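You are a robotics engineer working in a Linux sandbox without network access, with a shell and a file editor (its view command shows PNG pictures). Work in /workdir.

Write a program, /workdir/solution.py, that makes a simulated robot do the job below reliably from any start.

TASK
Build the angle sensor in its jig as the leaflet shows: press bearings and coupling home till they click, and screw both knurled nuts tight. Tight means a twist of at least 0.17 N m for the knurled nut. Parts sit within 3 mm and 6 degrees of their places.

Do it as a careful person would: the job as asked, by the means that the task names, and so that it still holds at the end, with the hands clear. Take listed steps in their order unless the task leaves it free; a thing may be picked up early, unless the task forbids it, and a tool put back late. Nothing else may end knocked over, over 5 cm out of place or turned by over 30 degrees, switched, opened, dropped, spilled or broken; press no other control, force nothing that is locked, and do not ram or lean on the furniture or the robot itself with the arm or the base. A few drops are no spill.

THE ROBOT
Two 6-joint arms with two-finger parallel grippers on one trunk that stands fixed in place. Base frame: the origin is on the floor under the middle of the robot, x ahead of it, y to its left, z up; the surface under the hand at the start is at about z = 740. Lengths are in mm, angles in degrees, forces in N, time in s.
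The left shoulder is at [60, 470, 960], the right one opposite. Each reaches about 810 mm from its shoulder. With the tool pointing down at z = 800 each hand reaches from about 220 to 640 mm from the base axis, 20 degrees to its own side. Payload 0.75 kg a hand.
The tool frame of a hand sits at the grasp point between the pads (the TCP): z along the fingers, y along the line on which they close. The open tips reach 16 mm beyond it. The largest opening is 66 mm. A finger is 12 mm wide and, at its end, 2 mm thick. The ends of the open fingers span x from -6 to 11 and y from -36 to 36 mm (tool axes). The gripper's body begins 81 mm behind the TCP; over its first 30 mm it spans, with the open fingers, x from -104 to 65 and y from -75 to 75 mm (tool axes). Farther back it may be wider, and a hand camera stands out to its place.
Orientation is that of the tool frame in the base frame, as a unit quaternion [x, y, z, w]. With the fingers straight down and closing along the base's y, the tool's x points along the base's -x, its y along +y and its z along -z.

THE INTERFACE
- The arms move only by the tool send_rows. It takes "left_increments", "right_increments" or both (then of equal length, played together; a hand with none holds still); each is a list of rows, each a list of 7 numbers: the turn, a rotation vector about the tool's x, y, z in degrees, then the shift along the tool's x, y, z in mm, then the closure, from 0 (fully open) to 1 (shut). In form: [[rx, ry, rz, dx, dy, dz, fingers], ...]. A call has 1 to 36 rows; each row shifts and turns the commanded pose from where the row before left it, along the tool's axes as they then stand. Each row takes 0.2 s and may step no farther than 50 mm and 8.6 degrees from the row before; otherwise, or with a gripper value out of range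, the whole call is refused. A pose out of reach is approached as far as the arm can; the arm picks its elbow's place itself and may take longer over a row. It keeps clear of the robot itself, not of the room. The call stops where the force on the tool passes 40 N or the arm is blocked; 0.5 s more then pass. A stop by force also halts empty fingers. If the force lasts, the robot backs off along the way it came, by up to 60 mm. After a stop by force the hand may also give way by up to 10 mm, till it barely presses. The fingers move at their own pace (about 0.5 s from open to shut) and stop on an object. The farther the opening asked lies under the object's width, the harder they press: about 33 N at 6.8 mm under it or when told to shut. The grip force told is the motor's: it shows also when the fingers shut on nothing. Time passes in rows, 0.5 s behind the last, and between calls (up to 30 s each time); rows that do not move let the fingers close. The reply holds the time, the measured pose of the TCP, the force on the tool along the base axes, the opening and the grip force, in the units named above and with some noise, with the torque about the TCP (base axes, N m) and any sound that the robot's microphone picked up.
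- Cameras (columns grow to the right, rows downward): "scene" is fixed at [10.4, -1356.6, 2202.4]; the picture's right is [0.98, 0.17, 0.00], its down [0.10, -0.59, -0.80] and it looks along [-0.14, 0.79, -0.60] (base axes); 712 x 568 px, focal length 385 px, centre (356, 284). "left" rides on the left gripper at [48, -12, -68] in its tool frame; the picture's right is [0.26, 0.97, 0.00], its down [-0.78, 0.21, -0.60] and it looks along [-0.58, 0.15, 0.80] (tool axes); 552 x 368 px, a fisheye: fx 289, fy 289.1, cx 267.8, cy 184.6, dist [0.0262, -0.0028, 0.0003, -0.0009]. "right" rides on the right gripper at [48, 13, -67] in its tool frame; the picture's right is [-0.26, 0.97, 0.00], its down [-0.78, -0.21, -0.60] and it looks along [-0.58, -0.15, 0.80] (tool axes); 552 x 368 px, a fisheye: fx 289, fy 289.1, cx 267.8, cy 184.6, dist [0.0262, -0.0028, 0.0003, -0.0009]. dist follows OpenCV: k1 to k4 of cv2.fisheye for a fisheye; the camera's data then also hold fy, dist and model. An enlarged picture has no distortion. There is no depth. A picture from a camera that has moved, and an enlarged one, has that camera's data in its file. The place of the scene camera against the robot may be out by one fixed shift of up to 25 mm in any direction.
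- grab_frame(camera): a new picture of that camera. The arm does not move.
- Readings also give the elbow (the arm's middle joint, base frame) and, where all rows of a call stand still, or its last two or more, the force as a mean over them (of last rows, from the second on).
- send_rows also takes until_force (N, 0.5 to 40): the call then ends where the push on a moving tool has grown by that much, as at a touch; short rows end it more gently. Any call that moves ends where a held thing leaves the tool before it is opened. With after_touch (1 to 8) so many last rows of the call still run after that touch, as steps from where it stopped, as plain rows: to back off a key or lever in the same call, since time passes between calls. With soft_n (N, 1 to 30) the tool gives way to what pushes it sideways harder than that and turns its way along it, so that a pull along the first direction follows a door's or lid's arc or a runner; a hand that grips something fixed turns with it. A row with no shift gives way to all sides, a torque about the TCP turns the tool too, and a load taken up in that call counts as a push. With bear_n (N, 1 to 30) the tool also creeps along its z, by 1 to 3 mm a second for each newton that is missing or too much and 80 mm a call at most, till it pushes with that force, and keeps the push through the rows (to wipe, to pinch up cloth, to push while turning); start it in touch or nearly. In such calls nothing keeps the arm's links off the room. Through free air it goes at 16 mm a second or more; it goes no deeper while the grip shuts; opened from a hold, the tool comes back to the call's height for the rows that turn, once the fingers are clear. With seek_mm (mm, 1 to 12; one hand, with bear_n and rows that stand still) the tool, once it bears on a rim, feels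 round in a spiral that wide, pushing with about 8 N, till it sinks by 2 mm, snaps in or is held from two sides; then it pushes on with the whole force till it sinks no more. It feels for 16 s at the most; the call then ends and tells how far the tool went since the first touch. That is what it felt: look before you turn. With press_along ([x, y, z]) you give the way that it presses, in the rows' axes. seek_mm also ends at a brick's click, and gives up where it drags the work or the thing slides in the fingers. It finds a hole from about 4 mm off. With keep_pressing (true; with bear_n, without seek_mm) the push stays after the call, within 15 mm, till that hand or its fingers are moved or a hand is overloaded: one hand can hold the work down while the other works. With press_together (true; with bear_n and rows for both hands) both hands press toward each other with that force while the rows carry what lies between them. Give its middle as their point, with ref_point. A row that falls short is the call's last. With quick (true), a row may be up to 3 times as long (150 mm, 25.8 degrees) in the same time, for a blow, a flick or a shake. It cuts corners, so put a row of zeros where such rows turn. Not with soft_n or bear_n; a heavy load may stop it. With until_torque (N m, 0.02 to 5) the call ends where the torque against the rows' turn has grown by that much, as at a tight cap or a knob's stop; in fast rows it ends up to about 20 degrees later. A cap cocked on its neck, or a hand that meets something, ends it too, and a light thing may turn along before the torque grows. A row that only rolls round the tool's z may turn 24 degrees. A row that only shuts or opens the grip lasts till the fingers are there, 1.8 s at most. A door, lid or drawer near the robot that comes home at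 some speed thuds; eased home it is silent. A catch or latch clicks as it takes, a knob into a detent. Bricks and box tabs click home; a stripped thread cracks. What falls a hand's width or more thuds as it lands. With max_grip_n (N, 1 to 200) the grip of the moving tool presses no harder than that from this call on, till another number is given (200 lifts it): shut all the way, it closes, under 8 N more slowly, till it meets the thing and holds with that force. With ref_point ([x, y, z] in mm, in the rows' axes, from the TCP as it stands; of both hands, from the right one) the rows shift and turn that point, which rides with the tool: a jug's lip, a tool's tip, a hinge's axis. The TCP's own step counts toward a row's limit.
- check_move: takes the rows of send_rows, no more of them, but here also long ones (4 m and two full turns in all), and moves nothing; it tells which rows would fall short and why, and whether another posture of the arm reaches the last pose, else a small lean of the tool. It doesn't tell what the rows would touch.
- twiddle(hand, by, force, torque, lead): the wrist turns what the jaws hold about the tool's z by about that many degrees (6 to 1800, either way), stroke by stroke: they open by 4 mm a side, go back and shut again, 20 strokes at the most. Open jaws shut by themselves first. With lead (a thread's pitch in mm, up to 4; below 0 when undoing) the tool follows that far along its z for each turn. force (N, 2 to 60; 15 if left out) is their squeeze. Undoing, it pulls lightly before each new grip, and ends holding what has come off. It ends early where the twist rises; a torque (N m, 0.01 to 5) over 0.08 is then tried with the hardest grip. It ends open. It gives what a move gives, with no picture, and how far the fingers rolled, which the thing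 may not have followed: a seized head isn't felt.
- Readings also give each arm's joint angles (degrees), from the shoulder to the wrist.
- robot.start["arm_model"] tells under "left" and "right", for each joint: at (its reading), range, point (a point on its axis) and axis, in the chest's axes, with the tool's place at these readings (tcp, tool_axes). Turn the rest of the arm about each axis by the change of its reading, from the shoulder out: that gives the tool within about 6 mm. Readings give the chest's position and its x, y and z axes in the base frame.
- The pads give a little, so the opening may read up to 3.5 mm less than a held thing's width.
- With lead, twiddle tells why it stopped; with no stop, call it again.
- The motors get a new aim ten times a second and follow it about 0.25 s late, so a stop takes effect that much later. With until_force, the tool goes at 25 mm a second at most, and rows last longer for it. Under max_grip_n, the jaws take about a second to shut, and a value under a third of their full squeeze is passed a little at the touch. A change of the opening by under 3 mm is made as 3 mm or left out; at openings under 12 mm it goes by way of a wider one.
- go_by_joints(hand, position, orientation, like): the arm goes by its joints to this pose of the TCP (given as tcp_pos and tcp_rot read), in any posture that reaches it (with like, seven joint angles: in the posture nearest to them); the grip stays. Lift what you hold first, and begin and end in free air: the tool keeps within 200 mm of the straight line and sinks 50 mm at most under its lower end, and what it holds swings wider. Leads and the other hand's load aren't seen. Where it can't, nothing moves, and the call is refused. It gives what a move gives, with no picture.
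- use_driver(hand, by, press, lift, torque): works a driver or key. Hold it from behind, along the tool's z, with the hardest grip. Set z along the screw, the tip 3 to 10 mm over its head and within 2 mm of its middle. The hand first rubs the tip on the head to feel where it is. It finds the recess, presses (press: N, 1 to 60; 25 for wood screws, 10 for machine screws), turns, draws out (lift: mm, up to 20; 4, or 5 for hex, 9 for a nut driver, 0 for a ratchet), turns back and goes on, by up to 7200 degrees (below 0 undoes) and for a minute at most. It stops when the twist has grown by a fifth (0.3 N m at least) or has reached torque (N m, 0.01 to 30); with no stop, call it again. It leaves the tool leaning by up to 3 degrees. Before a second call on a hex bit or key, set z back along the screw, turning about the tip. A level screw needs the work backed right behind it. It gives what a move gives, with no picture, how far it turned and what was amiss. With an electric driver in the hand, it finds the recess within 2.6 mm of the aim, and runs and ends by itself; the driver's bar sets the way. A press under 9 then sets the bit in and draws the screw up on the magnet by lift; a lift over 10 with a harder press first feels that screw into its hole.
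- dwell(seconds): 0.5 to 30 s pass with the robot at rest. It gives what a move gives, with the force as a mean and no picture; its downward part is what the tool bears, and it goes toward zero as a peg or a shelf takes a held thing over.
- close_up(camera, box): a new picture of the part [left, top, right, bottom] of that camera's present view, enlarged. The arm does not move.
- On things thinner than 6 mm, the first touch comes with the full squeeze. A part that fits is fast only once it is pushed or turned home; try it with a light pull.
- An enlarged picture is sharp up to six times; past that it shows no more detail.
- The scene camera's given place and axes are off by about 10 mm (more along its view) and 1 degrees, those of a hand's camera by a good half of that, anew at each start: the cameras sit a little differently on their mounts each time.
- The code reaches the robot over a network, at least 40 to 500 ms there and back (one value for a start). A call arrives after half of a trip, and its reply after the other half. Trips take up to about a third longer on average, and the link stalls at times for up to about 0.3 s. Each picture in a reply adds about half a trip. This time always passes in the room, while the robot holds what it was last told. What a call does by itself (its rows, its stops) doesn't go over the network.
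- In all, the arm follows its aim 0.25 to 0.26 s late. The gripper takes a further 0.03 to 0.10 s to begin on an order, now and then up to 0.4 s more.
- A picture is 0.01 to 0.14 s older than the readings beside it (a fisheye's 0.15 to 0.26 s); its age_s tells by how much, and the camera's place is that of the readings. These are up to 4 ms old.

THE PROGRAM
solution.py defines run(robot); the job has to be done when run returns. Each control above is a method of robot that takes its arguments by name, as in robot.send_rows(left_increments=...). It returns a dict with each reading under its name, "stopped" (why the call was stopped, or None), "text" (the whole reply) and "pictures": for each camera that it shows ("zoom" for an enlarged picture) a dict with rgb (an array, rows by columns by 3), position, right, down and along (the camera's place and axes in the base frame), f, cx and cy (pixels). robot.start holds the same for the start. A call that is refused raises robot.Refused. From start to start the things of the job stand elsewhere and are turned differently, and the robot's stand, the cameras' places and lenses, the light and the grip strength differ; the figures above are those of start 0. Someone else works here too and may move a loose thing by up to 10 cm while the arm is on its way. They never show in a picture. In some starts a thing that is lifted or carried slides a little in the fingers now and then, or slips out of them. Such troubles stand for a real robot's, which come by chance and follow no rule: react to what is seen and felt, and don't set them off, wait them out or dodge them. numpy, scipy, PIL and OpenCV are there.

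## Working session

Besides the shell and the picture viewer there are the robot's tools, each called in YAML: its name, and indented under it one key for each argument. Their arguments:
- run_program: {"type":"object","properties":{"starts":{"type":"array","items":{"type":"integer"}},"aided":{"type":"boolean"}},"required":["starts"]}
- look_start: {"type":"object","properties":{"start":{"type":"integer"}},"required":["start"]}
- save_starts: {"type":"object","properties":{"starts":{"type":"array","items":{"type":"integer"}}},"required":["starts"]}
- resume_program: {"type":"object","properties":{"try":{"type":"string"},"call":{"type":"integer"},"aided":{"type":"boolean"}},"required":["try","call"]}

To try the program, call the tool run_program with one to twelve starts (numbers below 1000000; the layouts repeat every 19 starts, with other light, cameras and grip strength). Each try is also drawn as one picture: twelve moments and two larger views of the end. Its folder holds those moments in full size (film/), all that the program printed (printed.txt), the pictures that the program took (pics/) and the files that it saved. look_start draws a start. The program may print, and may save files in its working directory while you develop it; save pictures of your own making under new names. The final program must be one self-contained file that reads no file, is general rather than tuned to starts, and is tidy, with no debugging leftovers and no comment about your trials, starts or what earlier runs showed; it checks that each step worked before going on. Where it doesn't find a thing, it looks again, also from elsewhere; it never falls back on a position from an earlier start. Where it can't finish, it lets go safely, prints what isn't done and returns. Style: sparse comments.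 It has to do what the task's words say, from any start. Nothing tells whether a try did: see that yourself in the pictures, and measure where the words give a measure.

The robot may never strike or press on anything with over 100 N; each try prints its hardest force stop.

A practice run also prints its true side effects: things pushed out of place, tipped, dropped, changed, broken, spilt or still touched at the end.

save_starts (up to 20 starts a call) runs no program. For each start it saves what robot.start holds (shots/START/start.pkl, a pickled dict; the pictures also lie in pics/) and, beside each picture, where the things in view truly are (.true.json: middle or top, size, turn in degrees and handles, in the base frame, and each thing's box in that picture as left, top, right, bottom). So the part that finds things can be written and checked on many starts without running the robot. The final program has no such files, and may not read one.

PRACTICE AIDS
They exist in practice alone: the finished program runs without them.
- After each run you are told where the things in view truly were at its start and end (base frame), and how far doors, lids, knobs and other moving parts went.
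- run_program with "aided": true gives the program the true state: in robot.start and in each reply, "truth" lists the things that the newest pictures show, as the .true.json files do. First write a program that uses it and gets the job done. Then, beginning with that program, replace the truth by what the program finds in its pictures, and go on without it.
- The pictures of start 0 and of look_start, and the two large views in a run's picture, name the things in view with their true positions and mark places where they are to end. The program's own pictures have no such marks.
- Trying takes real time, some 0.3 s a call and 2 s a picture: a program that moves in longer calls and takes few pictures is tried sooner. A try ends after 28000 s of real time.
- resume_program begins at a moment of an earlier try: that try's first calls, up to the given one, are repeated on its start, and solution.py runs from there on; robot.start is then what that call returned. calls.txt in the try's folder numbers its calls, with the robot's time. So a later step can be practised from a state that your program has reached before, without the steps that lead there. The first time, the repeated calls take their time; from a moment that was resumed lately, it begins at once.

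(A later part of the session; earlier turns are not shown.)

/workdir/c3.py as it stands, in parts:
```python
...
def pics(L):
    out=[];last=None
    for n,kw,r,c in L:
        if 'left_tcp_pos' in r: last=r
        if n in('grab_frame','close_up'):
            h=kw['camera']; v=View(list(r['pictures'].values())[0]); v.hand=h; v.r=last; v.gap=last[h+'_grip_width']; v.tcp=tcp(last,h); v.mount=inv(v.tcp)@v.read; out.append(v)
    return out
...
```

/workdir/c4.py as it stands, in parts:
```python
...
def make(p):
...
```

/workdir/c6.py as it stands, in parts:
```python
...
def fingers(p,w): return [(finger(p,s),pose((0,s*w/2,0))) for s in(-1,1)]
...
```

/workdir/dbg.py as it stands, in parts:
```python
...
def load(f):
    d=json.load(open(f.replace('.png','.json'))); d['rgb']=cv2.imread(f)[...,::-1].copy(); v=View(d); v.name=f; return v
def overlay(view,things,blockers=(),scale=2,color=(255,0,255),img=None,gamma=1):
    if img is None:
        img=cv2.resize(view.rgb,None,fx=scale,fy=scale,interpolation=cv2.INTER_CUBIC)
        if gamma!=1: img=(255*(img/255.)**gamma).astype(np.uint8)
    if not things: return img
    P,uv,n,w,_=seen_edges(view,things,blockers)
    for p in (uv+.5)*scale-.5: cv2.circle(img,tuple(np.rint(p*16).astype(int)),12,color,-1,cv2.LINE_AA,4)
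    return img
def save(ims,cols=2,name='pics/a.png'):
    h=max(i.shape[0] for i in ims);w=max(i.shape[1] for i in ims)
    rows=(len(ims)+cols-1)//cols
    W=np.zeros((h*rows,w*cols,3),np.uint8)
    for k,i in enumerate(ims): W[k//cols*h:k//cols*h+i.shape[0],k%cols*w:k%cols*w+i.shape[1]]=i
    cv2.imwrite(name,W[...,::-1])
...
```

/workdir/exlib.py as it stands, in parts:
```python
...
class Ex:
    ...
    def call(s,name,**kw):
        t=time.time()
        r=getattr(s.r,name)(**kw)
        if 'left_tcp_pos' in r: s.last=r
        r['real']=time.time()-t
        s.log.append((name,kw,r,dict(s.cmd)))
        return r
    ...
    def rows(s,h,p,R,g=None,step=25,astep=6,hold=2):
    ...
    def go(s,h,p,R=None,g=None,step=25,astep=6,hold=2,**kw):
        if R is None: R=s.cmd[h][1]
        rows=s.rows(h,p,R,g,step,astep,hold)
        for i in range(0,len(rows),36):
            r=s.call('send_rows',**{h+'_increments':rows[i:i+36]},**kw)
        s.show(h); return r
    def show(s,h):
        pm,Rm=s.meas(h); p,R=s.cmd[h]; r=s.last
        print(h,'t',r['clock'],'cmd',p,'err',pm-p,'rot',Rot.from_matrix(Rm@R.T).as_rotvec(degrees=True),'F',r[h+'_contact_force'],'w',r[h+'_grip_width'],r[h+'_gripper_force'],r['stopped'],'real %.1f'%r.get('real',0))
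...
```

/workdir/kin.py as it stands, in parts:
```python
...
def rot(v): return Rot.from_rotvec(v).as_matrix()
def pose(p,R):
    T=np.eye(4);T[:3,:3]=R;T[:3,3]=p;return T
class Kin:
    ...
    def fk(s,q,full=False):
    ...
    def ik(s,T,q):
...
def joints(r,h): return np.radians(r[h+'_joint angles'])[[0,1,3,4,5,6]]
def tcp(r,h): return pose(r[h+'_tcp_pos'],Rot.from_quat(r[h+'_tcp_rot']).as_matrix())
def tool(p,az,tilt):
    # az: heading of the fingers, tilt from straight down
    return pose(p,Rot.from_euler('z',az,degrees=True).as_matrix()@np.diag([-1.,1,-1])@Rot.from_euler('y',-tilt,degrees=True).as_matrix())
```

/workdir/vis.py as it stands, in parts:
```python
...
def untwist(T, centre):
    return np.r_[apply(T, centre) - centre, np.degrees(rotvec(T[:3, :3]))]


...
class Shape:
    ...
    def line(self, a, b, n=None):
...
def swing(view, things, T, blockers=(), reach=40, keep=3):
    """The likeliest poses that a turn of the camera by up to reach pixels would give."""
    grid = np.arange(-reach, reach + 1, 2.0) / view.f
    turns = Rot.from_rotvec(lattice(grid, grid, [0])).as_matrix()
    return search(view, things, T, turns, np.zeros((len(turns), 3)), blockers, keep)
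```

```bash
cd /workdir; head -c 900 runs/007_start0/calls.txt; cat > id3.py <<'E'
from kin import *
import pickle
np.set_printoptions(precision=3,suppress=True,linewidth=200)
L=pickle.load(open(f'runs/007_start0/log.pkl','rb'))
h='left';K=Kin(L[0][2],h); T=tcp(L[0][2],h); prev=None
for i,(n,kw,r,c) in enumerate(L[1:]):
    for row in kw['left_increments']: T=T@pose(row[3:6],rot(np.radians(row[:3])))
    R=Rot.from_matrix(T[:3,:3]); Rm=Rot.from_quat(r['left_tcp_rot'])
    if 25<i<46 or 65<i<98: print(i,R.as_rotvec(),Rm.as_rotvec(),R.as_euler('xyz',degrees=True).round(2),Rm.as_euler('xyz',degrees=True).round(1), '*' if (prev.inv()*Rm).magnitude()>.004 else '')
    prev=Rm
E
python id3.py
```

```text
1 4.0 s send_rows
2 5.2 s send_rows
3 6.4 s send_rows
4 7.5 s send_rows
5 8.8 s send_rows
6 9.9 s send_rows
7 11.3 s send_rows
8 12.5 s send_rows
9 13.7 s send_rows
10 15.0 s send_rows
11 16.2 s send_rows
12 17.4 s send_rows
13 18.6 s send_rows
14 19.8 s send_rows
15 21.0 s send_rows
16 22.2 s send_rows
17 23.4 s send_rows
18 24.6 s send_rows
19 25.8 s send_rows
20 27.0 s send_rows
21 28.2 s send_rows
22 29.4 s send_rows
23 30.6 s send_rows
24 31.8 s send_rows
25 32.9 s send_rows
26 34.1 s send_rows
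27 35.3 s send_rows
28 36.5 s send_rows
29 37.7 s send_rows
30 38.9 s send_rows
31 40.1 s send_rows
32 41.3 s send_rows
33 42.5 s send_rows
34 43.7 s send_rows
35 44.9 s send_rows
36 46.1 s send_rows
37 47.3 s send_rows
38 48.5 s send_rows
39 49.7 s send_rows
40 50.8 s send_rows
41 52.0 s send_rows
42 53.2 s send_rows
43 54.4 s send_rows
44 55.6 s send_rows
45 56.8 s send_rows
46 58.0 s send_26 [ 0.991  2.451 -0.268] [ 0.988  2.453 -0.274] [-179.9   30.   136. ] [-179.6   30.   136.2] 
27 [ 0.992  2.451 -0.27 ] [ 0.988  2.453 -0.274] [-179.8   30.   136. ] [-179.6   30.   136.2] 
28 [ 0.993  2.452 -0.272] [ 0.988  2.453 -0.274] [-179.7   30.   136. ] [-179.6   30.   136.2] 
29 [ 0.993  2.452 -0.274] [ 1.     2.453 -0.277] [-179.6   30.   136. ] [-179.5   29.8  135.8] *
30 [ 0.994  2.452 -0.276] [ 1.     2.453 -0.277] [-179.5   30.   136. ] [-179.5   29.8  135.8] 
31 [ 0.995  2.452 -0.278] [ 1.001  2.454 -0.288] [-179.4   30.   136. ] [-179.    29.9  135.9] *
32 [ 0.995  2.452 -0.281] [ 1.001  2.454 -0.288] [-179.3   30.   136. ] [-179.    29.9  135.9] 
33 [ 0.996  2.452 -0.283] [ 1.001  2.454 -0.288] [-179.2   30.   136. ] [-179.    29.9  135.9] 
34 [ 0.997  2.453 -0.285] [ 1.001  2.454 -0.288] [-179.1   30.   136. ] [-179.    29.9  135.9] 
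35 [ 0.998  2.453 -0.287] [ 0.999  2.457 -0.297] [-179.   30.  136.] [-178.5   29.8  136.1] *
36 [ 0.998  2.453 -0.289] [ 0.999  2.457 -0.297] [-178.9   30.   136. ] [-178.5   29.8  136.1] 
37 [ 0.999  2.453 -0.292] [ 0.999  2.457 -0.297] [-178.8   30.   136. ] [-178.5   29.8  136.1] 
38 [ 1.     2.453 -0.294] [ 0.999  2.457 -0.297] [-178.7   30.   136. ] [-178.5   29.8  136.1] 
39 [ 1.001  2.453 -0.296] [ 0.999  2.457 -0.297] [-178.6   30.   136. ] [-178.5   29.8  136.1] 
40 [ 1.001  2.454 -0.298] [ 1.008  2.455 -0.308] [-178.5   30.   136. ] [-178.1   29.9  135.9] *
41 [ 1.002  2.454 -0.3  ] [ 1.008  2.455 -0.308] [-178.4   30.   136. ] [-178.1   29.9  135.9] 
42 [ 1.003  2.454 -0.303] [ 1.008  2.455 -0.308] [-178.3   30.   136. ] [-178.1   29.9  135.9] 
43 [ 1.004  2.454 -0.305] [ 1.008  2.455 -0.308] [-178.2   30.   136. ] [-178.1   29.9  135.9] 
44 [ 1.004  2.454 -0.307] [ 1.008  2.455 -0.308] [-178.1   30.   136. ] [-178.1   29.9  135.9] 
45 [ 1.005  2.454 -0.309] [ 1.006  2.457 -0.316] [-178.   30.  136.] [-177.6   29.9  136.1] *
66 [ 1.006  2.456 -0.308] [ 1.003  2.455 -0.319] [-178.    29.9  136. ] [-177.5   30.1  136.2] 
67 [ 1.006  2.457 -0.308] [ 1.007  2.463 -0.314] [-178.     29.8   135.99] [-177.6   29.5  136.1] *
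68 [ 1.007  2.459 -0.307] [ 1.007  2.459 -0.316] [-178.01   29.7   135.99] [-177.6   29.8  136.1] *
69 [ 1.008  2.46  -0.306] [ 1.007  2.459 -0.316] [-178.01   29.6   135.98] [-177.6   29.8  136.1] 
70 [ 1.008  2.462 -0.305] [ 1.007  2.459 -0.316] [-178.01   29.5   135.98] [-177.6   29.8  136.1] 
71 [ 1.009  2.464 -0.305] [ 1.007  2.459 -0.316] [-178.01   29.4   135.98] [-177.6   29.8  136.1] 
72 [ 1.01   2.465 -0.304] [ 1.007  2.463 -0.311] [-178.01   29.3   135.97] [-177.7   29.5  136.1] *
73 [ 1.01   2.467 -0.303] [ 1.007  2.463 -0.311] [-178.02   29.2   135.97] [-177.7   29.5  136.1] 
74 [ 1.011  2.468 -0.302] [ 1.007  2.463 -0.311] [-178.02   29.1   135.96] [-177.7   29.5  136.1] 
75 [ 1.012  2.47  -0.302] [ 1.008  2.465 -0.311] [-178.02   29.    135.96] [-177.7   29.4  136.1] 
76 [ 1.012  2.471 -0.301] [ 1.011  2.469 -0.306] [-178.02   28.9   135.96] [-177.8   29.1  136. ] *
77 [ 1.013  2.473 -0.3  ] [ 1.011  2.469 -0.306] [-178.02   28.8   135.95] [-177.8   29.1  136. ] 
78 [ 1.014  2.475 -0.299] [ 1.012  2.471 -0.306] [-178.03   28.7   135.95] [-177.8   29.   136. ] 
79 [ 1.014  2.476 -0.299] [ 1.011  2.469 -0.306] [-178.03   28.6   135.94] [-177.8   29.1  136. ] 
80 [ 1.015  2.478 -0.298] [ 1.011  2.469 -0.306] [-178.03   28.5   135.94] [-177.8   29.1  136. ] 
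81 [ 1.016  2.479 -0.297] [ 1.013  2.473 -0.304] [-178.03   28.4   135.94] [-177.9   28.8  136. ] *
82 [ 1.017  2.481 -0.296] [ 1.013  2.473 -0.304] [-178.03   28.3   135.93] [-177.9   28.8  136. ] 
83 [ 1.017  2.482 -0.295] [ 1.013  2.473 -0.304] [-178.03   28.2   135.93] [-177.9   28.8  136. ] 
84 [ 1.018  2.484 -0.295] [ 1.015  2.484 -0.301] [-178.04   28.1   135.92] [-177.7   28.2  136.1] *
85 [ 1.019  2.485 -0.294] [ 1.017  2.485 -0.305] [-178.04   28.    135.92] [-177.6   28.2  136.1] 
86 [ 1.021  2.484 -0.293] [ 1.017  2.485 -0.305] [-178.09   28.    135.81] [-177.6   28.2  136.1] 
87 [ 1.023  2.483 -0.293] [ 1.017  2.485 -0.305] [-178.14   28.01  135.69] [-177.6   28.2  136.1] 
88 [ 1.025  2.482 -0.292] [ 1.017  2.485 -0.305] [-178.2    28.01  135.58] [-177.6   28.2  136.1] 
89 [ 1.027  2.481 -0.292] [ 1.026  2.474 -0.304] [-178.25   28.01  135.47] [-177.9   28.5  135.5] *
90 [ 1.029  2.48  -0.291] [ 1.03   2.477 -0.302] [-178.3    28.02  135.35] [-177.9   28.3  135.4] *
91 [ 1.031  2.479 -0.291] [ 1.03   2.477 -0.302] [-178.36   28.02  135.24] [-177.9   28.3  135.4] 
92 [ 1.033  2.478 -0.29 ] [ 1.03   2.477 -0.302] [-178.41   28.02  135.13] [-177.9   28.3  135.4] 
93 [ 1.035  2.477 -0.29 ] [ 1.029  2.476 -0.299] [-178.46   28.03  135.02] [-178.1   28.3  135.3] 
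94 [ 1.038  2.476 -0.289] [ 1.029  2.476 -0.299] [-178.52   28.03  134.9 ] [-178.1   28.3  135.3] 
95 [ 1.04   2.475 -0.289] [ 1.029  2.476 -0.299] [-178.57   28.03  134.79] [-178.1   28.3  135.3] 
96 [ 1.042  2.474 -0.288] [ 1.034  2.475 -0.293] [-178.62   28.03  134.68] [-178.4   28.2  135.1] *
97 [ 1.044  2.473 -0.287] [ 1.034  2.475 -0.293] [-178.68   28.04  134.56] [-178.4   28.2  135.1] 
```

```bash
cd /workdir; cat > id4.py <<'E'
from c6 import *
from c4 import make
from kin import Kin,joints
fp,fT=pickle.load(open('c7.pkl','rb')); jp=pickle.load(open('c4.pkl','rb'))[0]
L=pickle.load(open('runs/006_start0/log.pkl','rb')); V=pics(L); K=Kin(L[0][2],'left')
th=make(jp); c=np.array([0,0,770.]); W=pose((540,0,0)); M=inv(fT[0]); ims=[]
for i,v in enumerate(V):
    v.block=[(s,fT[0]@B) for s,B in fingers(fp,v.gap)]
    T0=inv(v.read@inv(v.mount)@M)@W if i==0 else inv(v.read)@Wl
    R=[fit([v],th,T,[8,8,8,3,3,3],c,v.block,reach=12) for T in swing(v,th,T0,v.block,reach=60)]
    T,sh,sd=max(R,key=lambda r:r[1]); Wl=v.read@T
    true=W@inv(T)@fT[0]
    q,_=K.ik(v.tcp,joints(v.r,'left')); qt,_=K.ik(true,q)
    print(i,round(sh,2),np.degrees(q).round(1),untwist(true@inv(v.tcp),v.tcp[:3,3]),np.degrees(qt-q))
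    if i in(0,10): ims.append(overlay(v,[(s,T@B) for s,B in th],v.block,scale=1.3))
save(ims)
E
python id4.py
```

```text
0 0.71 [45.3 42.1 70.9 -1.3 37.2  2.3] [-0.16 -0.47 -0.37 -0.2   0.41  1.27] [ 0.14  0.15 -0.27 -0.52  0.29  1.85]
1 0.7 [44.9 42.1 70.8 -0.4 36.9  0.7] [ 0.03 -0.62 -0.56 -0.31  0.36  1.43] [ 0.16  0.16 -0.21 -0.65  0.11  2.14]
2 0.7 [44.9 42.2 71.1 -1.7 36.4  1.1] [ 0.   -0.57 -0.47 -0.37  0.36  1.32] [ 0.13  0.13 -0.16 -0.48  0.05  1.9 ]
3 0.7 [44.5 42.1 71.6 -1.7 35.8 -0.1] [ 0.18 -0.46 -0.37 -0.33  0.39  1.38] [ 0.12  0.16 -0.25 -0.55  0.18  2.  ]
4 0.71 [44.3 42.1 72.1 -2.3 35.5 -0.2] [ 0.19 -0.39 -0.52 -0.32  0.25  1.41] [ 0.16  0.13 -0.14 -0.77  0.02  2.18]
5 0.7 [44.1 42.  73.  -3.1 34.5 -0.8] [ 0.02 -0.67 -0.63 -0.31  0.36  1.37] [ 0.16  0.19 -0.26 -0.64  0.18  2.08]
6 0.69 [44.1 41.9 72.9 -2.9 34.8 -0.8] [ 0.08 -0.49 -0.53 -0.29  0.31  1.34] [ 0.15  0.16 -0.21 -0.68  0.14  2.05]
7 0.7 [44.1 41.8 72.4 -1.8 35.3 -0.7] [ 0.32 -0.56 -0.92 -0.35  0.32  1.44] [ 0.14  0.21 -0.22 -0.68  0.03  2.16]
8 0.7 [44.5 41.9 72.2 -1.7 35.7  0.2] [ 0.11 -0.51 -0.56 -0.32  0.25  1.38] [ 0.17  0.13 -0.12 -0.75 -0.02  2.14]
9 0.71 [44.6 41.8 71.7 -1.2 36.1  0.4] [-0.04 -0.53 -0.61 -0.29  0.36  1.41] [ 0.16  0.16 -0.2  -0.66  0.13  2.12]
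10 0.7 [44.9 41.9 70.9 -1.  37.1  1.2] [ 0.13 -0.56 -0.57 -0.3   0.41  1.37] [ 0.13  0.19 -0.27 -0.52  0.19  1.96]
11 0.71 [45.3 42.2 70.6 -0.4 37.3  1.8] [ 0.02 -0.76 -0.61 -0.25  0.31  1.43] [ 0.2   0.19 -0.25 -0.76  0.12  2.22]
12 0.71 [45.5 42.9 69.8  0.3 38.2  1.8] [-0.04 -0.62 -0.63 -0.26  0.28  1.54] [ 0.21  0.14 -0.14 -0.83  0.    2.37]
13 0.71 [45.7 43.3 69.4  0.5 38.4  2.8] [-0.22 -0.53 -0.55 -0.24  0.43  1.36] [ 0.15  0.15 -0.22 -0.51  0.19  1.94]
14 0.71 [46.  43.9 68.9  1.3 38.8  3.2] [-0.26 -0.58 -0.52 -0.2   0.28  1.35] [ 0.2   0.11 -0.11 -0.71  0.03  2.08]
15 0.7 [46.2 43.8 69.1  1.5 38.5  3.5] [ 0.02 -0.55 -0.53 -0.1   0.34  1.43] [ 0.2   0.2  -0.33 -0.81  0.27  2.22]
16 0.71 [46.1 43.9 68.8  1.1 38.9  3. ] [ 0.12 -0.47 -0.41 -0.18  0.33  1.41] [ 0.16  0.16 -0.25 -0.69  0.17  2.09]
17 0.71 [45.9 43.9 68.8  0.7 38.9  2.5] [ 0.09 -0.55 -0.52 -0.22  0.32  1.4 ] [ 0.16  0.16 -0.23 -0.64  0.11  2.05]
18 0.71 [45.5 43.9 69.6  0.2 38.   1.7] [ 0.06 -0.52 -0.53 -0.25  0.3   1.4 ] [ 0.16  0.15 -0.18 -0.65  0.07  2.07]
19 0.71 [45.3 43.8 70.3 -0.1 37.1  1.3] [ 0.06 -0.74 -0.73 -0.19  0.28  1.32] [ 0.18  0.21 -0.27 -0.71  0.13  2.04]
20 0.72 [45.2 43.8 70.4 -1.2 37.1  1.5] [ 0.1  -0.72 -0.45 -0.3   0.36  1.28] [ 0.13  0.19 -0.28 -0.44  0.16  1.81]
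21 0.72 [44.8 43.7 71.2 -1.3 36.1  0.7] [-0.03 -0.56 -0.65 -0.29  0.38  1.33] [ 0.13  0.18 -0.23 -0.49  0.15  1.91]
22 0.71 [44.6 43.4 71.4 -2.  35.8  0.1] [ 0.05 -0.49 -0.57 -0.35  0.37  1.36] [ 0.12  0.15 -0.19 -0.48  0.1   1.92]
23 0.71 [44.2 43.  71.5 -2.4 35.8 -0.3] [ 0.12 -0.47 -0.57 -0.29  0.31  1.38] [ 0.15  0.16 -0.21 -0.66  0.12  2.07]
24 0.69 [44.  42.1 72.6 -2.6 34.8 -1.2] [-0.08 -0.65 -0.56 -0.31  0.31  1.4 ] [ 0.19  0.15 -0.19 -0.74  0.11  2.2 ]
25 0.69 [44.1 42.  72.5 -2.3 35.3 -0.7] [ 0.22 -0.58 -0.6  -0.3   0.27  1.39] [ 0.16  0.18 -0.22 -0.74  0.09  2.15]
26 0.71 [44.5 41.9 71.9 -1.6 35.8  0.3] [ 0.09 -0.62 -0.73 -0.26  0.43  1.29] [ 0.13  0.23 -0.34 -0.51  0.27  1.88]
27 0.7 [45.1 42.3 70.2 -0.2 37.3  1.2] [ 0.09 -0.6  -0.55 -0.22  0.29  1.39] [ 0.19  0.18 -0.24 -0.78  0.13  2.17]
```

```bash
cd /workdir; cat > ex6.py <<'E'
def run(robot):
    e=Ex(robot); rng=np.random.default_rng(0)
    try:
      for h,s in (('left',1),('right',-1)):
        K=Kin(robot.start,h)
        T=tool([420,250*s,900],-30*s,10)
        r=e.call('go_by_joints',hand=h,position=list(T[:3,3]),orientation=list(Rot.from_matrix(T[:3,:3]).as_quat())); e.cmd[h]=(T[:3,3],T[:3,:3]); e.show(h)
        if h=='left': print(r['text'])
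        for p,az,t in (([400,300,870],-30,20),([520,20,870],-44,32),([540,-50,880],-44,44),([560,300,870],0,20),([350,400,870],10,10)):
            T=tool(np.array(p)*[1,s,1],az*s,t); e.go(h,T[:3,3],T[:3,:3],hold=2)
            q0,_=K.ik(T,joints(e.last,h))
            for i in range(8):
                F=K.fk(q0+np.radians(rng.normal(size=6)*[.7,1.6,1.2,1,1,1]))
                e.call('send_rows',**{h+'_increments':e.rows(h,F[:3,3],F[:3,:3],hold=i%2*2,step=12,astep=2)})
    finally:
        e.save()
E
cat kin.py exlib.py ex6.py > solution.py
```

```text
(no output)
```

run_program:
  starts: [0,1,2]
  aided: true

```text
start 0: the program ran to its end; ended at 134 s after 92 calls; force stops 0; side effects: none; picture: runs/008_start0/film.png
truly, at the start (base frame, mm): red coil middle [402.0, 259.0, 759.0], turned -60.0 degrees; yellow coil middle [421.0, 349.0, 759.0], turned -60.0 degrees; blue coil middle [368.0, 318.0, 759.0], turned -60.0 degrees; red coil middle [490.0, 232.0, 759.0], turned -60.0 degrees; yellow coil middle [437.0, 201.0, 759.0], turned -60.0 degrees; blue coil middle [456.0, 291.0, 759.0], turned -60.0 degrees; sensor rotor middle [543.0, -230.0, 784.0], turned -68.0 degrees; brass collar middle [497.0, -303.0, 751.0], turned -68.0 degrees; bearing bridge middle [635.0, -268.0, 752.0], turned -68.0 degrees; white pillar middle [581.0, -323.0, 767.0], turned -68.0 degrees; white pillar middle [602.0, -373.0, 767.0], turned -68.0 degrees; knurled nut middle [517.0, -351.0, 753.0], turned -68.0 degrees; ball bearing middle [531.0, 289.0, 750.0], turned -60.0 degrees; knurled nut middle [539.0, -403.0, 753.0], turned -68.0 degrees; shaft coupling middle [475.0, -249.0, 759.0], turned -68.0 degrees; rotor parts holder middle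 [565.0, -297.0, 748.0], turned -68.0 degrees
truly, at the end (base frame, mm): red coil middle [402.0, 259.0, 759.0], turned -60.0 degrees; yellow coil middle [421.0, 349.0, 759.0], turned -60.0 degrees; blue coil middle [368.0, 318.0, 759.0], turned -60.0 degrees; red coil middle [490.0, 232.0, 759.0], turned -60.0 degrees; yellow coil middle [437.0, 201.0, 759.0], turned -60.0 degrees; blue coil middle [456.0, 291.0, 759.0], turned -60.0 degrees; sensor rotor middle [543.0, -230.0, 784.0], turned -68.0 degrees; brass collar middle [497.0, -303.0, 751.0], turned -68.0 degrees; bearing bridge middle [635.0, -268.0, 752.0], turned -68.0 degrees; white pillar middle [581.0, -323.0, 767.0], turned -68.0 degrees; white pillar middle [602.0, -373.0, 767.0], turned -68.0 degrees; knurled nut middle [517.0, -351.0, 753.0], turned -68.0 degrees; ball bearing middle [531.0, 289.0, 750.0], turned -60.0 degrees; knurled nut middle [539.0, -403.0, 753.0], turned -68.0 degrees; shaft coupling middle [475.0, -249.0, 759.0], turned -68.0 degrees; coil holder middle [452.0, 289.0, 743.0], turned -60.0 degrees
left t 1.8 cmd [420. 250. 900.] err [ -3.5   0.3 -16.8] rot [1.15 2.34 0.27] F [5.4, -2.0, -1.3] w 65.9 0.0 None real 0.7
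clock: 1.8
left_tcp_pos: [416.5, 250.3, 883.2]
left_tcp_rot: [0.256, 0.965, -0.018, 0.062]
left_contact_force: [5.4, -2.0, -1.3]
left_torque: [0.04, 0.09, 0.05]
left_grip_width: 65.9
left_gripper_force: 0.0
left_joint angles: [31.7, 14.9, 0.0, 105.8, -0.1, 51.9, 2.0]
left_elbow: [175.1, 399.0, 1235.1]
right_tcp_pos: [378.7, -280.1, 1010.3]
right_tcp_rot: [0.0, 1.0, -0.003, -0.004]
right_contact_force: [-0.8, 0.1, -0.3]
right_torque: [-0.05, 0.04, 0.01]
right_grip_width: 65.9
right_gripper_force: 0.0
right_joint angles: [30.8, 3.3, 0.0, 95.6, 0.0, 81.8, 30.7]
right_elbow: [126.1, -431.1, 1256.0]
chest position: [-0.0, -0.1, 960.0]
chest axes: [[1.0, 0.0, 0.0], [0.0, 1.0, 0.0], [0.0, 0.0, 1.0]]
left t 3.3 cmd [400. 300. 870.] err [ -4.8   0.8 -14.9] rot [ 1.14  1.94 -0.15] F [4.3, -3.2, -1.6] w 65.9 0.1 None real 0.6
left t 16.6 cmd [520.  20. 870.] err [-3.8  3.9 -8.9] rot [0.54 0.77 0.2 ] F [-4.6, 4.6, 0.8] w 65.9 0.0 None real 1.4
left t 29.4 cmd [540. -50. 880.] err [ -3.9   5.  -13.3] rot [ 1.19  1.02 -0.16] F [-4.6, 5.9, 0.4] w 65.9 0.0 None real 0.8
left t 44.1 cmd [560. 300. 870.] err [ -3.5  -2.2 -24.6] rot [ 0.85  2.17 -0.2 ] F [4.8, -1.8, -1.9] w 65.9 0.0 None real 1.5
left t 57.5 cmd [350. 400. 870.] err [-1.5 -1.8 -8. ] rot [ 0.43  1.41 -0.51] F [3.6, -2.5, -1.6] w 65.9 0.0 None real 1.2
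right t 68.7 cmd [ 420. -250.  900.] err [-0.6 -1.2  0.2] rot [ 0.12  0.3  -0.32] F [0.8, -0.4, 2.7] w 65.9 0.0 None real 0.6
right t 70.2 cmd [ 400. -300.  870.] err [ -1.3   1.  -11.7] rot [-1.09  1.84  0.04] F [3.9, 1.4, -1.0] w 65.9 0.0 None real 0.6
right t 84.0 cmd [520. -20. 870.] err [ -2.4  -3.1 -11.4] rot [-1.07  0.83 -0.23] F [-3.9, -5.1, 0.1] w 65.9 0.0 None real 1.2
right t 95.8 cmd [540.  50. 880.] err [ -3.6  -3.7 -12.9] rot [-1.15  1.42  0.01] F [-6.3, -5.7, 0.6] w 65.9 0.0 None real 0.6
right t 111.0 cmd [ 560. -300.  870.] err [ -3.5  -1.  -21.8] rot [-0.53  2.28  0.37] F [4.9, 1.6, -1.3] w 65.9 0.0 None real 1.4
right t 124.4 cmd [ 350. -400.  870.] err [-1.5 -2.  -6.4] rot [-0.31  1.28  0.29] F [3.1, 1.8, -1.2] w 65.9 0.1 None real 1.0

start 1: the program ran to its end; ended at 133 s after 92 calls; force stops 0; side effects: none; picture: runs/008_start1/film.png
truly, at the start (base frame, mm): red coil middle [403.0, 236.0, 759.0], turned -88.0 degrees; yellow coil middle [463.0, 306.0, 759.0], turned -88.0 degrees; blue coil middle [401.0, 304.0, 759.0], turned -88.0 degrees; red coil middle [467.0, 170.0, 759.0], turned -88.0 degrees; yellow coil middle [405.0, 168.0, 759.0], turned -88.0 degrees; blue coil middle [465.0, 238.0, 759.0], turned -88.0 degrees; sensor rotor middle [519.0, -235.0, 784.0], turned -88.0 degrees; brass collar middle [451.0, -288.0, 751.0], turned -88.0 degrees; bearing bridge middle [591.0, -302.0, 752.0], turned -88.0 degrees; white pillar middle [523.0, -335.0, 767.0], turned -88.0 degrees; white pillar middle [525.0, -390.0, 767.0], turned -88.0 degrees; ball bearing middle [527.0, 280.0, 750.0], turned -88.0 degrees; knurled nut middle [453.0, -340.0, 753.0], turned -88.0 degrees; ball bearing middle [530.0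, 200.0, 750.0], turned -88.0 degrees; knurled nut middle [455.0, -396.0, 753.0], turned -88.0 degrees; shaft coupling middle [448.0, -230.0, 759.0], turned -88.0 degrees
truly, at the end (base frame, mm): red coil middle [403.0, 236.0, 759.0], turned -88.0 degrees; yellow coil middle [463.0, 306.0, 759.0], turned -88.0 degrees; blue coil middle [401.0, 304.0, 759.0], turned -88.0 degrees; red coil middle [467.0, 170.0, 759.0], turned -88.0 degrees; yellow coil middle [405.0, 168.0, 759.0], turned -88.0 degrees; blue coil middle [465.0, 238.0, 759.0], turned -88.0 degrees; sensor rotor middle [519.0, -235.0, 784.0], turned -88.0 degrees; brass collar middle [451.0, -288.0, 751.0], turned -88.0 degrees; bearing bridge middle [591.0, -302.0, 752.0], turned -88.0 degrees; white pillar middle [523.0, -335.0, 767.0], turned -88.0 degrees; white pillar middle [525.0, -390.0, 767.0], turned -88.0 degrees; knurled nut middle [453.0, -340.0, 753.0], turned -88.0 degrees; ball bearing middle [530.0, 200.0, 750.0], turned -88.0 degrees; knurled nut middle [455.0, -396.0, 753.0], turned -88.0 degrees; shaft coupling middle [448.0, -230.0, 759.0], turned -88.0 degrees; rotor parts holder middle [516.0, -305.0, 748.0], turned -88.0 degrees
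left t 1.9 cmd [420. 250. 900.] err [ -3.1   0.3 -15.6] rot [1.38 2.27 0.04] F [3.2, -3.2, -1.2] w 65.9 0.1 None real 0.8
clock: 1.9
left_tcp_pos: [416.9, 250.3, 884.4]
left_tcp_rot: [0.258, 0.964, -0.016, 0.062]
left_contact_force: [3.2, -3.2, -1.2]
left_torque: [0.03, 0.12, 0.01]
left_grip_width: 65.9
left_gripper_force: 0.1
left_joint angles: [31.7, 15.0, 0.0, 105.4, -0.3, 52.3, 1.8]
left_elbow: [175.1, 399.1, 1234.0]
right_tcp_pos: [359.3, -214.6, 1064.9]
right_tcp_rot: [-0.002, 1.0, -0.004, -0.003]
right_contact_force: [1.0, -0.7, 0.0]
right_torque: [0.07, 0.03, -0.02]
right_grip_width: 65.9
right_gripper_force: 0.0
right_joint angles: [40.5, 7.1, 0.0, 80.2, -0.1, 93.3, 40.3]
right_elbow: [132.8, -407.8, 1250.1]
chest position: [-0.1, 0.0, 959.9]
chest axes: [[1.0, 0.0, 0.0], [0.0, 1.0, 0.0], [0.0, 0.0, 1.0]]
left t 3.5 cmd [400. 300. 870.] err [ -2.1   0.5 -13.1] rot [ 1.17  1.7  -0.01] F [4.3, -1.5, -2.2] w 65.9 0.1 None real 0.6
left t 16.7 cmd [520.  20. 870.] err [-1.6  4.7 -9.1] rot [0.65 0.73 0.23] F [-4.1, 4.6, 0.6] w 65.9 0.0 None real 1.3
left t 29.4 cmd [540. -50. 880.] err [ -1.2   4.9 -11.8] rot [1.15 1.08 0.31] F [-5.3, 6.2, 1.3] w 65.9 0.0 None real 0.9
left t 43.7 cmd [560. 300. 870.] err [ -3.9  -1.3 -24.8] rot [ 1.02  2.39 -0.52] F [4.2, -2.7, -1.4] w 65.9 0.1 None real 1.5
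left t 57.1 cmd [350. 400. 870.] err [-2.6  1.1 -8.2] rot [ 0.42  1.52 -0.51] F [1.9, -1.3, -2.7] w 65.9 0.1 None real 1.1
right t 68.3 cmd [ 420. -250.  900.] err [-1.4  0.7 -1. ] rot [-0.1   0.11  0.02] F [0.1, 1.1, 0.8] w 65.9 0.0 None real 0.7
right t 69.9 cmd [ 400. -300.  870.] err [ -3.3  -1.6 -13.1] rot [-1.06  1.73  0.03] F [3.9, 2.5, -1.4] w 65.9 0.0 None real 0.8
right t 83.8 cmd [520. -20. 870.] err [-2.  -5.8 -9.6] rot [-0.76  0.92 -0.1 ] F [-5.4, -4.3, 0.8] w 65.9 0.1 None real 1.3
right t 95.2 cmd [540.  50. 880.] err [ -2.7  -3.7 -12.5] rot [-1.23  1.16 -0.2 ] F [-5.0, -6.1, 0.4] w 65.9 0.1 None real 0.6
right t 110.2 cmd [ 560. -300.  870.] err [ -4.1   0.2 -23.2] rot [-0.89  2.28  0.43] F [5.2, 1.9, -2.1] w 65.9 0.1 None real 1.4
right t 123.1 cmd [ 350. -400.  870.] err [-1.4  0.5 -8.5] rot [-0.53  1.53  0.5 ] F [3.2, 1.7, -1.6] w 65.9 0.1 None real 1.0

start 2: the program ran to its end; ended at 138 s after 92 calls; force stops 0; side effects: none; picture: runs/008_start2/film.png
truly, at the start (base frame, mm): red coil middle [522.0, 279.0, 759.0], turned -87.0 degrees; yellow coil middle [581.0, 350.0, 759.0], turned -87.0 degrees; blue coil middle [519.0, 347.0, 759.0], turned -87.0 degrees; red coil middle [588.0, 214.0, 759.0], turned -87.0 degrees; yellow coil middle [526.0, 211.0, 759.0], turned -87.0 degrees; blue coil middle [584.0, 282.0, 759.0], turned -87.0 degrees; sensor rotor middle [485.0, -217.0, 784.0], turned -76.0 degrees; brass collar middle [430.0, -283.0, 751.0], turned -76.0 degrees; bearing bridge middle [570.0, -268.0, 752.0], turned -76.0 degrees; white pillar middle [510.0, -314.0, 767.0], turned -76.0 degrees; white pillar middle [523.0, -368.0, 767.0], turned -76.0 degrees; ball bearing middle [646.0, 325.0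, 750.0], turned -87.0 degrees; knurled nut middle [442.0, -333.0, 753.0], turned -76.0 degrees; ball bearing middle [650.0, 246.0, 750.0], turned -87.0 degrees; knurled nut middle [456.0, -387.0, 753.0], turned -76.0 degrees; shaft coupling middle [416.0, -226.0, 759.0], turned -76.0 degrees
truly, at the end (base frame, mm): red coil middle [522.0, 279.0, 759.0], turned -87.0 degrees; yellow coil middle [581.0, 350.0, 759.0], turned -87.0 degrees; blue coil middle [519.0, 347.0, 759.0], turned -87.0 degrees; red coil middle [588.0, 214.0, 759.0], turned -87.0 degrees; yellow coil middle [526.0, 211.0, 759.0], turned -87.0 degrees; blue coil middle [584.0, 282.0, 759.0], turned -87.0 degrees; sensor rotor middle [485.0, -217.0, 784.0], turned -76.0 degrees; brass collar middle [430.0, -283.0, 751.0], turned -76.0 degrees; bearing bridge middle [570.0, -268.0, 752.0], turned -76.0 degrees; white pillar middle [510.0, -314.0, 767.0], turned -76.0 degrees; white pillar middle [523.0, -368.0, 767.0], turned -76.0 degrees; ball bearing middle [646.0, 325.0, 750.0], turned -87.0 degrees; knurled nut middle [442.0, -333.0, 753.0], turned -76.0 degrees; ball bearing middle [650.0, 246.0, 750.0], turned -87.0 degrees; knurled nut middle [456.0, -387.0, 753.0], turned -76.0 degrees; shaft coupling middle [416.0, -226.0, 759.0], turned -76.0 degrees
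left t 1.6 cmd [420. 250. 900.] err [ -2.6   0.8 -14.7] rot [1.32 2.05 0.15] F [3.9, -3.3, -0.4] w 66.0 0.1 None real 0.7
clock: 1.6
left_tcp_pos: [417.4, 250.8, 885.3]
left_tcp_rot: [0.257, 0.964, -0.016, 0.064]
left_contact_force: [3.9, -3.3, -0.4]
left_torque: [0.07, 0.1, -0.02]
left_grip_width: 66.0
left_gripper_force: 0.1
left_joint angles: [31.7, 14.8, 0.0, 105.5, -0.4, 52.1, 2.0]
left_elbow: [174.1, 399.9, 1234.9]
right_tcp_pos: [459.1, -306.0, 988.6]
right_tcp_rot: [-0.001, 1.0, -0.002, -0.005]
right_contact_force: [-0.4, -0.8, -1.1]
right_torque: [0.01, -0.14, 0.0]
right_grip_width: 66.0
right_gripper_force: 0.0
right_joint angles: [22.3, 15.4, 0.0, 83.2, 0.1, 82.1, 22.2]
right_elbow: [187.0, -418.1, 1232.9]
chest position: [0.2, -0.0, 960.0]
chest axes: [[1.0, 0.0, 0.0], [0.0, 1.0, 0.0], [0.0, 0.0, 1.0]]
head pan, tilt: [5.1, 38.1]
left t 3.3 cmd [400. 300. 870.] err [ -3.9   0.2 -10.7] rot [ 0.85  1.78 -0.07] F [2.8, -1.4, -1.3] w 66.0 0.2 None real 0.6
left t 17.1 cmd [520.  20. 870.] err [-1.7  3.9 -9.7] rot [0.76 0.92 0.1 ] F [-5.0, 5.3, -0.4] w 66.0 0.1 None real 1.3
left t 30.2 cmd [540. -50. 880.] err [ -2.4   4.3 -12.3] rot [1.5  1.05 0.08] F [-4.5, 6.3, 0.4] w 66.0 0.0 None real 0.8
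left t 45.1 cmd [560. 300. 870.] err [ -5.1  -0.4 -23.5] rot [ 0.74  2.28 -0.22] F [5.3, -2.3, -2.0] w 66.0 0.1 None real 1.4
left t 58.9 cmd [350. 400. 870.] err [-0.4  0.5 -6.9] rot [ 0.43  1.29 -0.4 ] F [2.9, -0.6, -0.9] w 66.0 0.1 None real 1.2
right t 70.9 cmd [ 420. -250.  900.] err [ -1.4  -3.1 -14.8] rot [-1.3   2.07 -0.4 ] F [4.6, 2.2, -1.6] w 66.0 0.0 None real 0.6
right t 72.6 cmd [ 400. -300.  870.] err [ -3.6  -0.5 -11.8] rot [-0.77  1.57 -0.05] F [3.2, 1.8, -0.9] w 66.0 0.1 None real 0.6
right t 86.8 cmd [520. -20. 870.] err [ -2.   -4.4 -10.5] rot [-0.87  0.91 -0.18] F [-5.0, -4.4, -0.5] w 66.0 0.1 None real 1.5
right t 98.9 cmd [540.  50. 880.] err [ -2.1  -4.9 -13.3] rot [-1.21  1.29 -0.05] F [-3.7, -5.4, 0.6] w 66.0 0.0 None real 0.6
right t 114.6 cmd [ 560. -300.  870.] err [ -3.5  -0.2 -22.3] rot [-0.64  2.51  0.35] F [4.6, 1.3, -0.8] w 66.0 0.0 None real 1.6
right t 128.1 cmd [ 350. -400.  870.] err [-1.2  0.  -7.7] rot [-0.4   1.52  0.28] F [3.0, 0.8, -0.3] w 66.0 0.2 None real 1.0
```

```bash
cd /workdir; cat > id5.py <<'E'
from kin import *
import pickle
np.set_printoptions(precision=2,suppress=True,linewidth=200)
from PIL import Image,ImageDraw
def quant(p,R,m):
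    if m&1: p=np.round(p)
    if m&2: R=rot(np.round(Rot.from_matrix(R).as_rotvec(),2))
    return pose(p,R)
D={}
for m in range(4):
  D[m]=[]
  for s in (0,1,2):
    L=pickle.load(open(f'runs/008_start{s}/log.pkl','rb'))
    K={h:Kin(L[0][2],h) for h in('left','right')}; prev={}
    for n,kw,r,c in L[1:]:
        h=kw.get('hand') or ('left' if 'left_increments' in kw else 'right')
        q=joints(r,h); qm,e=K[h].ik(tcp(r,h),q); qm=(qm+q)/2
        if n=='send_rows':
            qc,e2=K[h].ik(quant(*c[h],m),q)
            T,J,P,A=K[h].fk(qm,True)
            D[m].append(np.r_[np.degrees(qc-qm),np.degrees(qm-prev[h]),np.degrees(qm),s,h=='left',np.hypot(*(T[:2,3]-P[1,:2])),not any(kw[h+'_increments'][-1][:6])])
        prev[h]=qm
  D[m]=np.array(D[m]); d=D[m]
  print(m,[('%.2f±%.2f'%(d[(d[:,6+j]*sg>.4),j].mean(),d[(d[:,6+j]*sg>.4),j].std())) for j in range(6) for sg in(1,-1)])
d=D[3]; im=Image.new('RGB',(1500,900),'white'); g=ImageDraw.Draw(im)
for j in range(6):
    ox,oy=250+j%3*500,225+j//3*450; g.line([ox-240,oy,ox+240,oy],'gray'); g.line([ox,oy-200,ox,oy+200],'gray')
    sc=80 if j==1 else 200
    for k in (-1,1): g.line([ox-5,oy+k*sc,ox+5,oy+k*sc],'black')
    for r in d:
        x,y=ox+np.clip(r[6+j],-4,4)*55,oy-r[j]*sc; c=int(np.clip((r[20]-290)/440*255,0,255)); g.ellipse([x-3,y-3,x+3,y+3],(c,0,255-c) if r[21] else None,(c,0,255-c))
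im.save('pics/a.png'); pickle.dump(D,open('id5.pkl','wb'))
E
python id5.py
```

```text
0 ['0.15±0.14', '-0.15±0.17', '-0.30±0.22', '-2.27±0.58', '0.07±0.31', '-0.68±0.39', '0.04±0.26', '-0.21±0.25', '0.02±0.25', '-0.30±0.25', '0.21±0.35', '0.09±0.33']
1 ['0.16±0.15', '-0.15±0.17', '-0.30±0.21', '-2.28±0.59', '0.06±0.35', '-0.68±0.38', '0.04±0.26', '-0.21±0.25', '0.03±0.27', '-0.29±0.25', '0.22±0.35', '0.10±0.34']
2 ['0.15±0.15', '-0.17±0.18', '-0.30±0.24', '-2.26±0.61', '0.10±0.30', '-0.70±0.40', '0.07±0.38', '-0.32±0.37', '-0.05±0.32', '-0.25±0.35', '0.22±0.45', '0.14±0.47']
3 ['0.16±0.16', '-0.17±0.19', '-0.29±0.23', '-2.27±0.62', '0.09±0.34', '-0.70±0.41', '0.07±0.38', '-0.32±0.37', '-0.04±0.32', '-0.24±0.35', '0.22±0.44', '0.15±0.47']
```

View /workdir/pics/a.png

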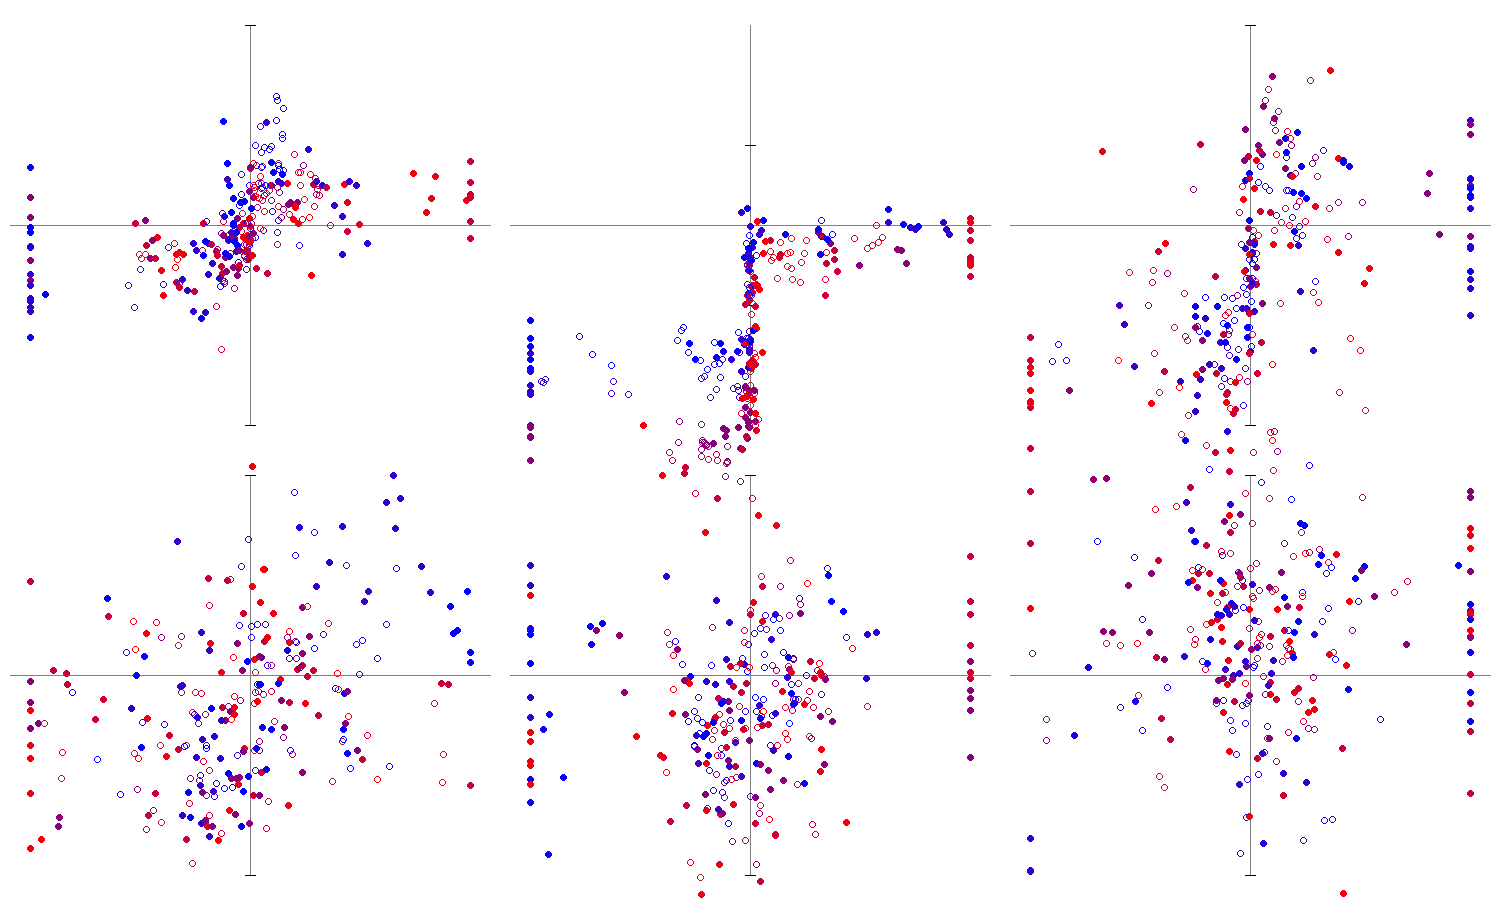

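```bash
cd /workdir; cat > id6.py <<'E'
from kin import *
import pickle
np.set_printoptions(precision=3,suppress=True,linewidth=200)
for s in (0,1,2):
    L=pickle.load(open(f'runs/008_start{s}/log.pkl','rb'))
    K={h:Kin(L[0][2],h) for h in('left','right')}
    for hand in K:
      A=[]
      for n,kw,r,c in L[1:]:
        h=kw.get('hand') or ('left' if 'left_increments' in kw else 'right')
        if h!=hand or n!='send_rows': continue
        q=joints(r,h); qm,e=K[h].ik(tcp(r,h),q); qm=(qm+q)/2
        qc,_=K[h].ik(pose(*c[h]),q); _,J,_,_=K[h].fk(qc,True)
        A.append((c[h][1],np.linalg.inv(J)[3:,3:],(qm-qc)[3:]))
      R=Rot.from_matrix(np.array([a[0] for a in A])); Ji=np.array([a[1] for a in A]); E=np.array([a[2] for a in A])
      rng=np.random.default_rng(0)
      for name,Q in (('none',lambda r:r),('rv',lambda r:Rot.from_rotvec(np.round(r.as_rotvec(),2))),('rvd',lambda r:Rot.from_rotvec(np.round(r.as_rotvec(degrees=True)*2)/2,degrees=True)),('eul',lambda r:Rot.from_euler('xyz',np.round(r.as_euler('xyz'),2)))):
        best=[]
        for x in np.r_[np.zeros((1,3)),rng.normal(size=(3000,3))*.005]:
            d=(Q(Rot.from_rotvec(x)*R)*R.inv()).as_rotvec()
            res=E-np.einsum('nij,nj->ni',Ji,d); res-=res.mean(0)
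            best.append((np.degrees(np.sqrt((res**2).mean())),*x))
        best=np.array(best); print(s,hand,name,best[0,0].round(3),best[best[:,0].argmin()],end=' | ')
      print()
E
python id6.py
```

```text
0 left none 0.299 [0.293 0.002 0.006 0.004] | 0 left rv 0.427 [ 0.329  0.001 -0.002  0.003] | 0 left rvd 0.387 [0.313 0.003 0.003 0.005] | 0 left eul 0.53 [ 0.373 -0.003 -0.001 -0.003] | 
0 right none 0.319 [ 0.305  0.001  0.007 -0.006] | 0 right rv 0.417 [ 0.353  0.005 -0.003 -0.002] | 0 right rvd 0.412 [ 0.331 -0.     0.001 -0.004] | 0 right eul 0.417 [ 0.381  0.002 -0.005  0.003] | 
1 left none 0.299 [0.29  0.001 0.005 0.006] | 1 left rv 0.438 [ 0.314 -0.003  0.005 -0.003] | 1 left rvd 0.384 [ 0.317 -0.    -0.006 -0.002] | 1 left eul 0.483 [ 0.36   0.     0.007 -0.001] | 
1 right none 0.296 [ 0.258 -0.004  0.007 -0.007] | 1 right rv 0.389 [ 0.309 -0.003 -0.002  0.   ] | 1 right rvd 0.369 [ 0.297 -0.003  0.006 -0.005] | 1 right eul 0.437 [ 0.367 -0.002 -0.001  0.001] | 
2 left none 0.291 [0.282 0.001 0.005 0.006] | 2 left rv 0.385 [ 0.336 -0.005  0.002  0.002] | 2 left rvd 0.391 [ 0.31  -0.002  0.004  0.003] | 2 left eul 0.444 [ 0.36  -0.003 -0.001 -0.001] | 
2 right none 0.274 [ 0.253 -0.001  0.009 -0.008] | 2 right rv 0.367 [ 0.323 -0.002  0.008 -0.003] | 2 right rvd 0.389 [ 0.288 -0.001  0.003 -0.009] | 2 right eul 0.412 [ 0.373  0.001 -0.005  0.002] | 
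```

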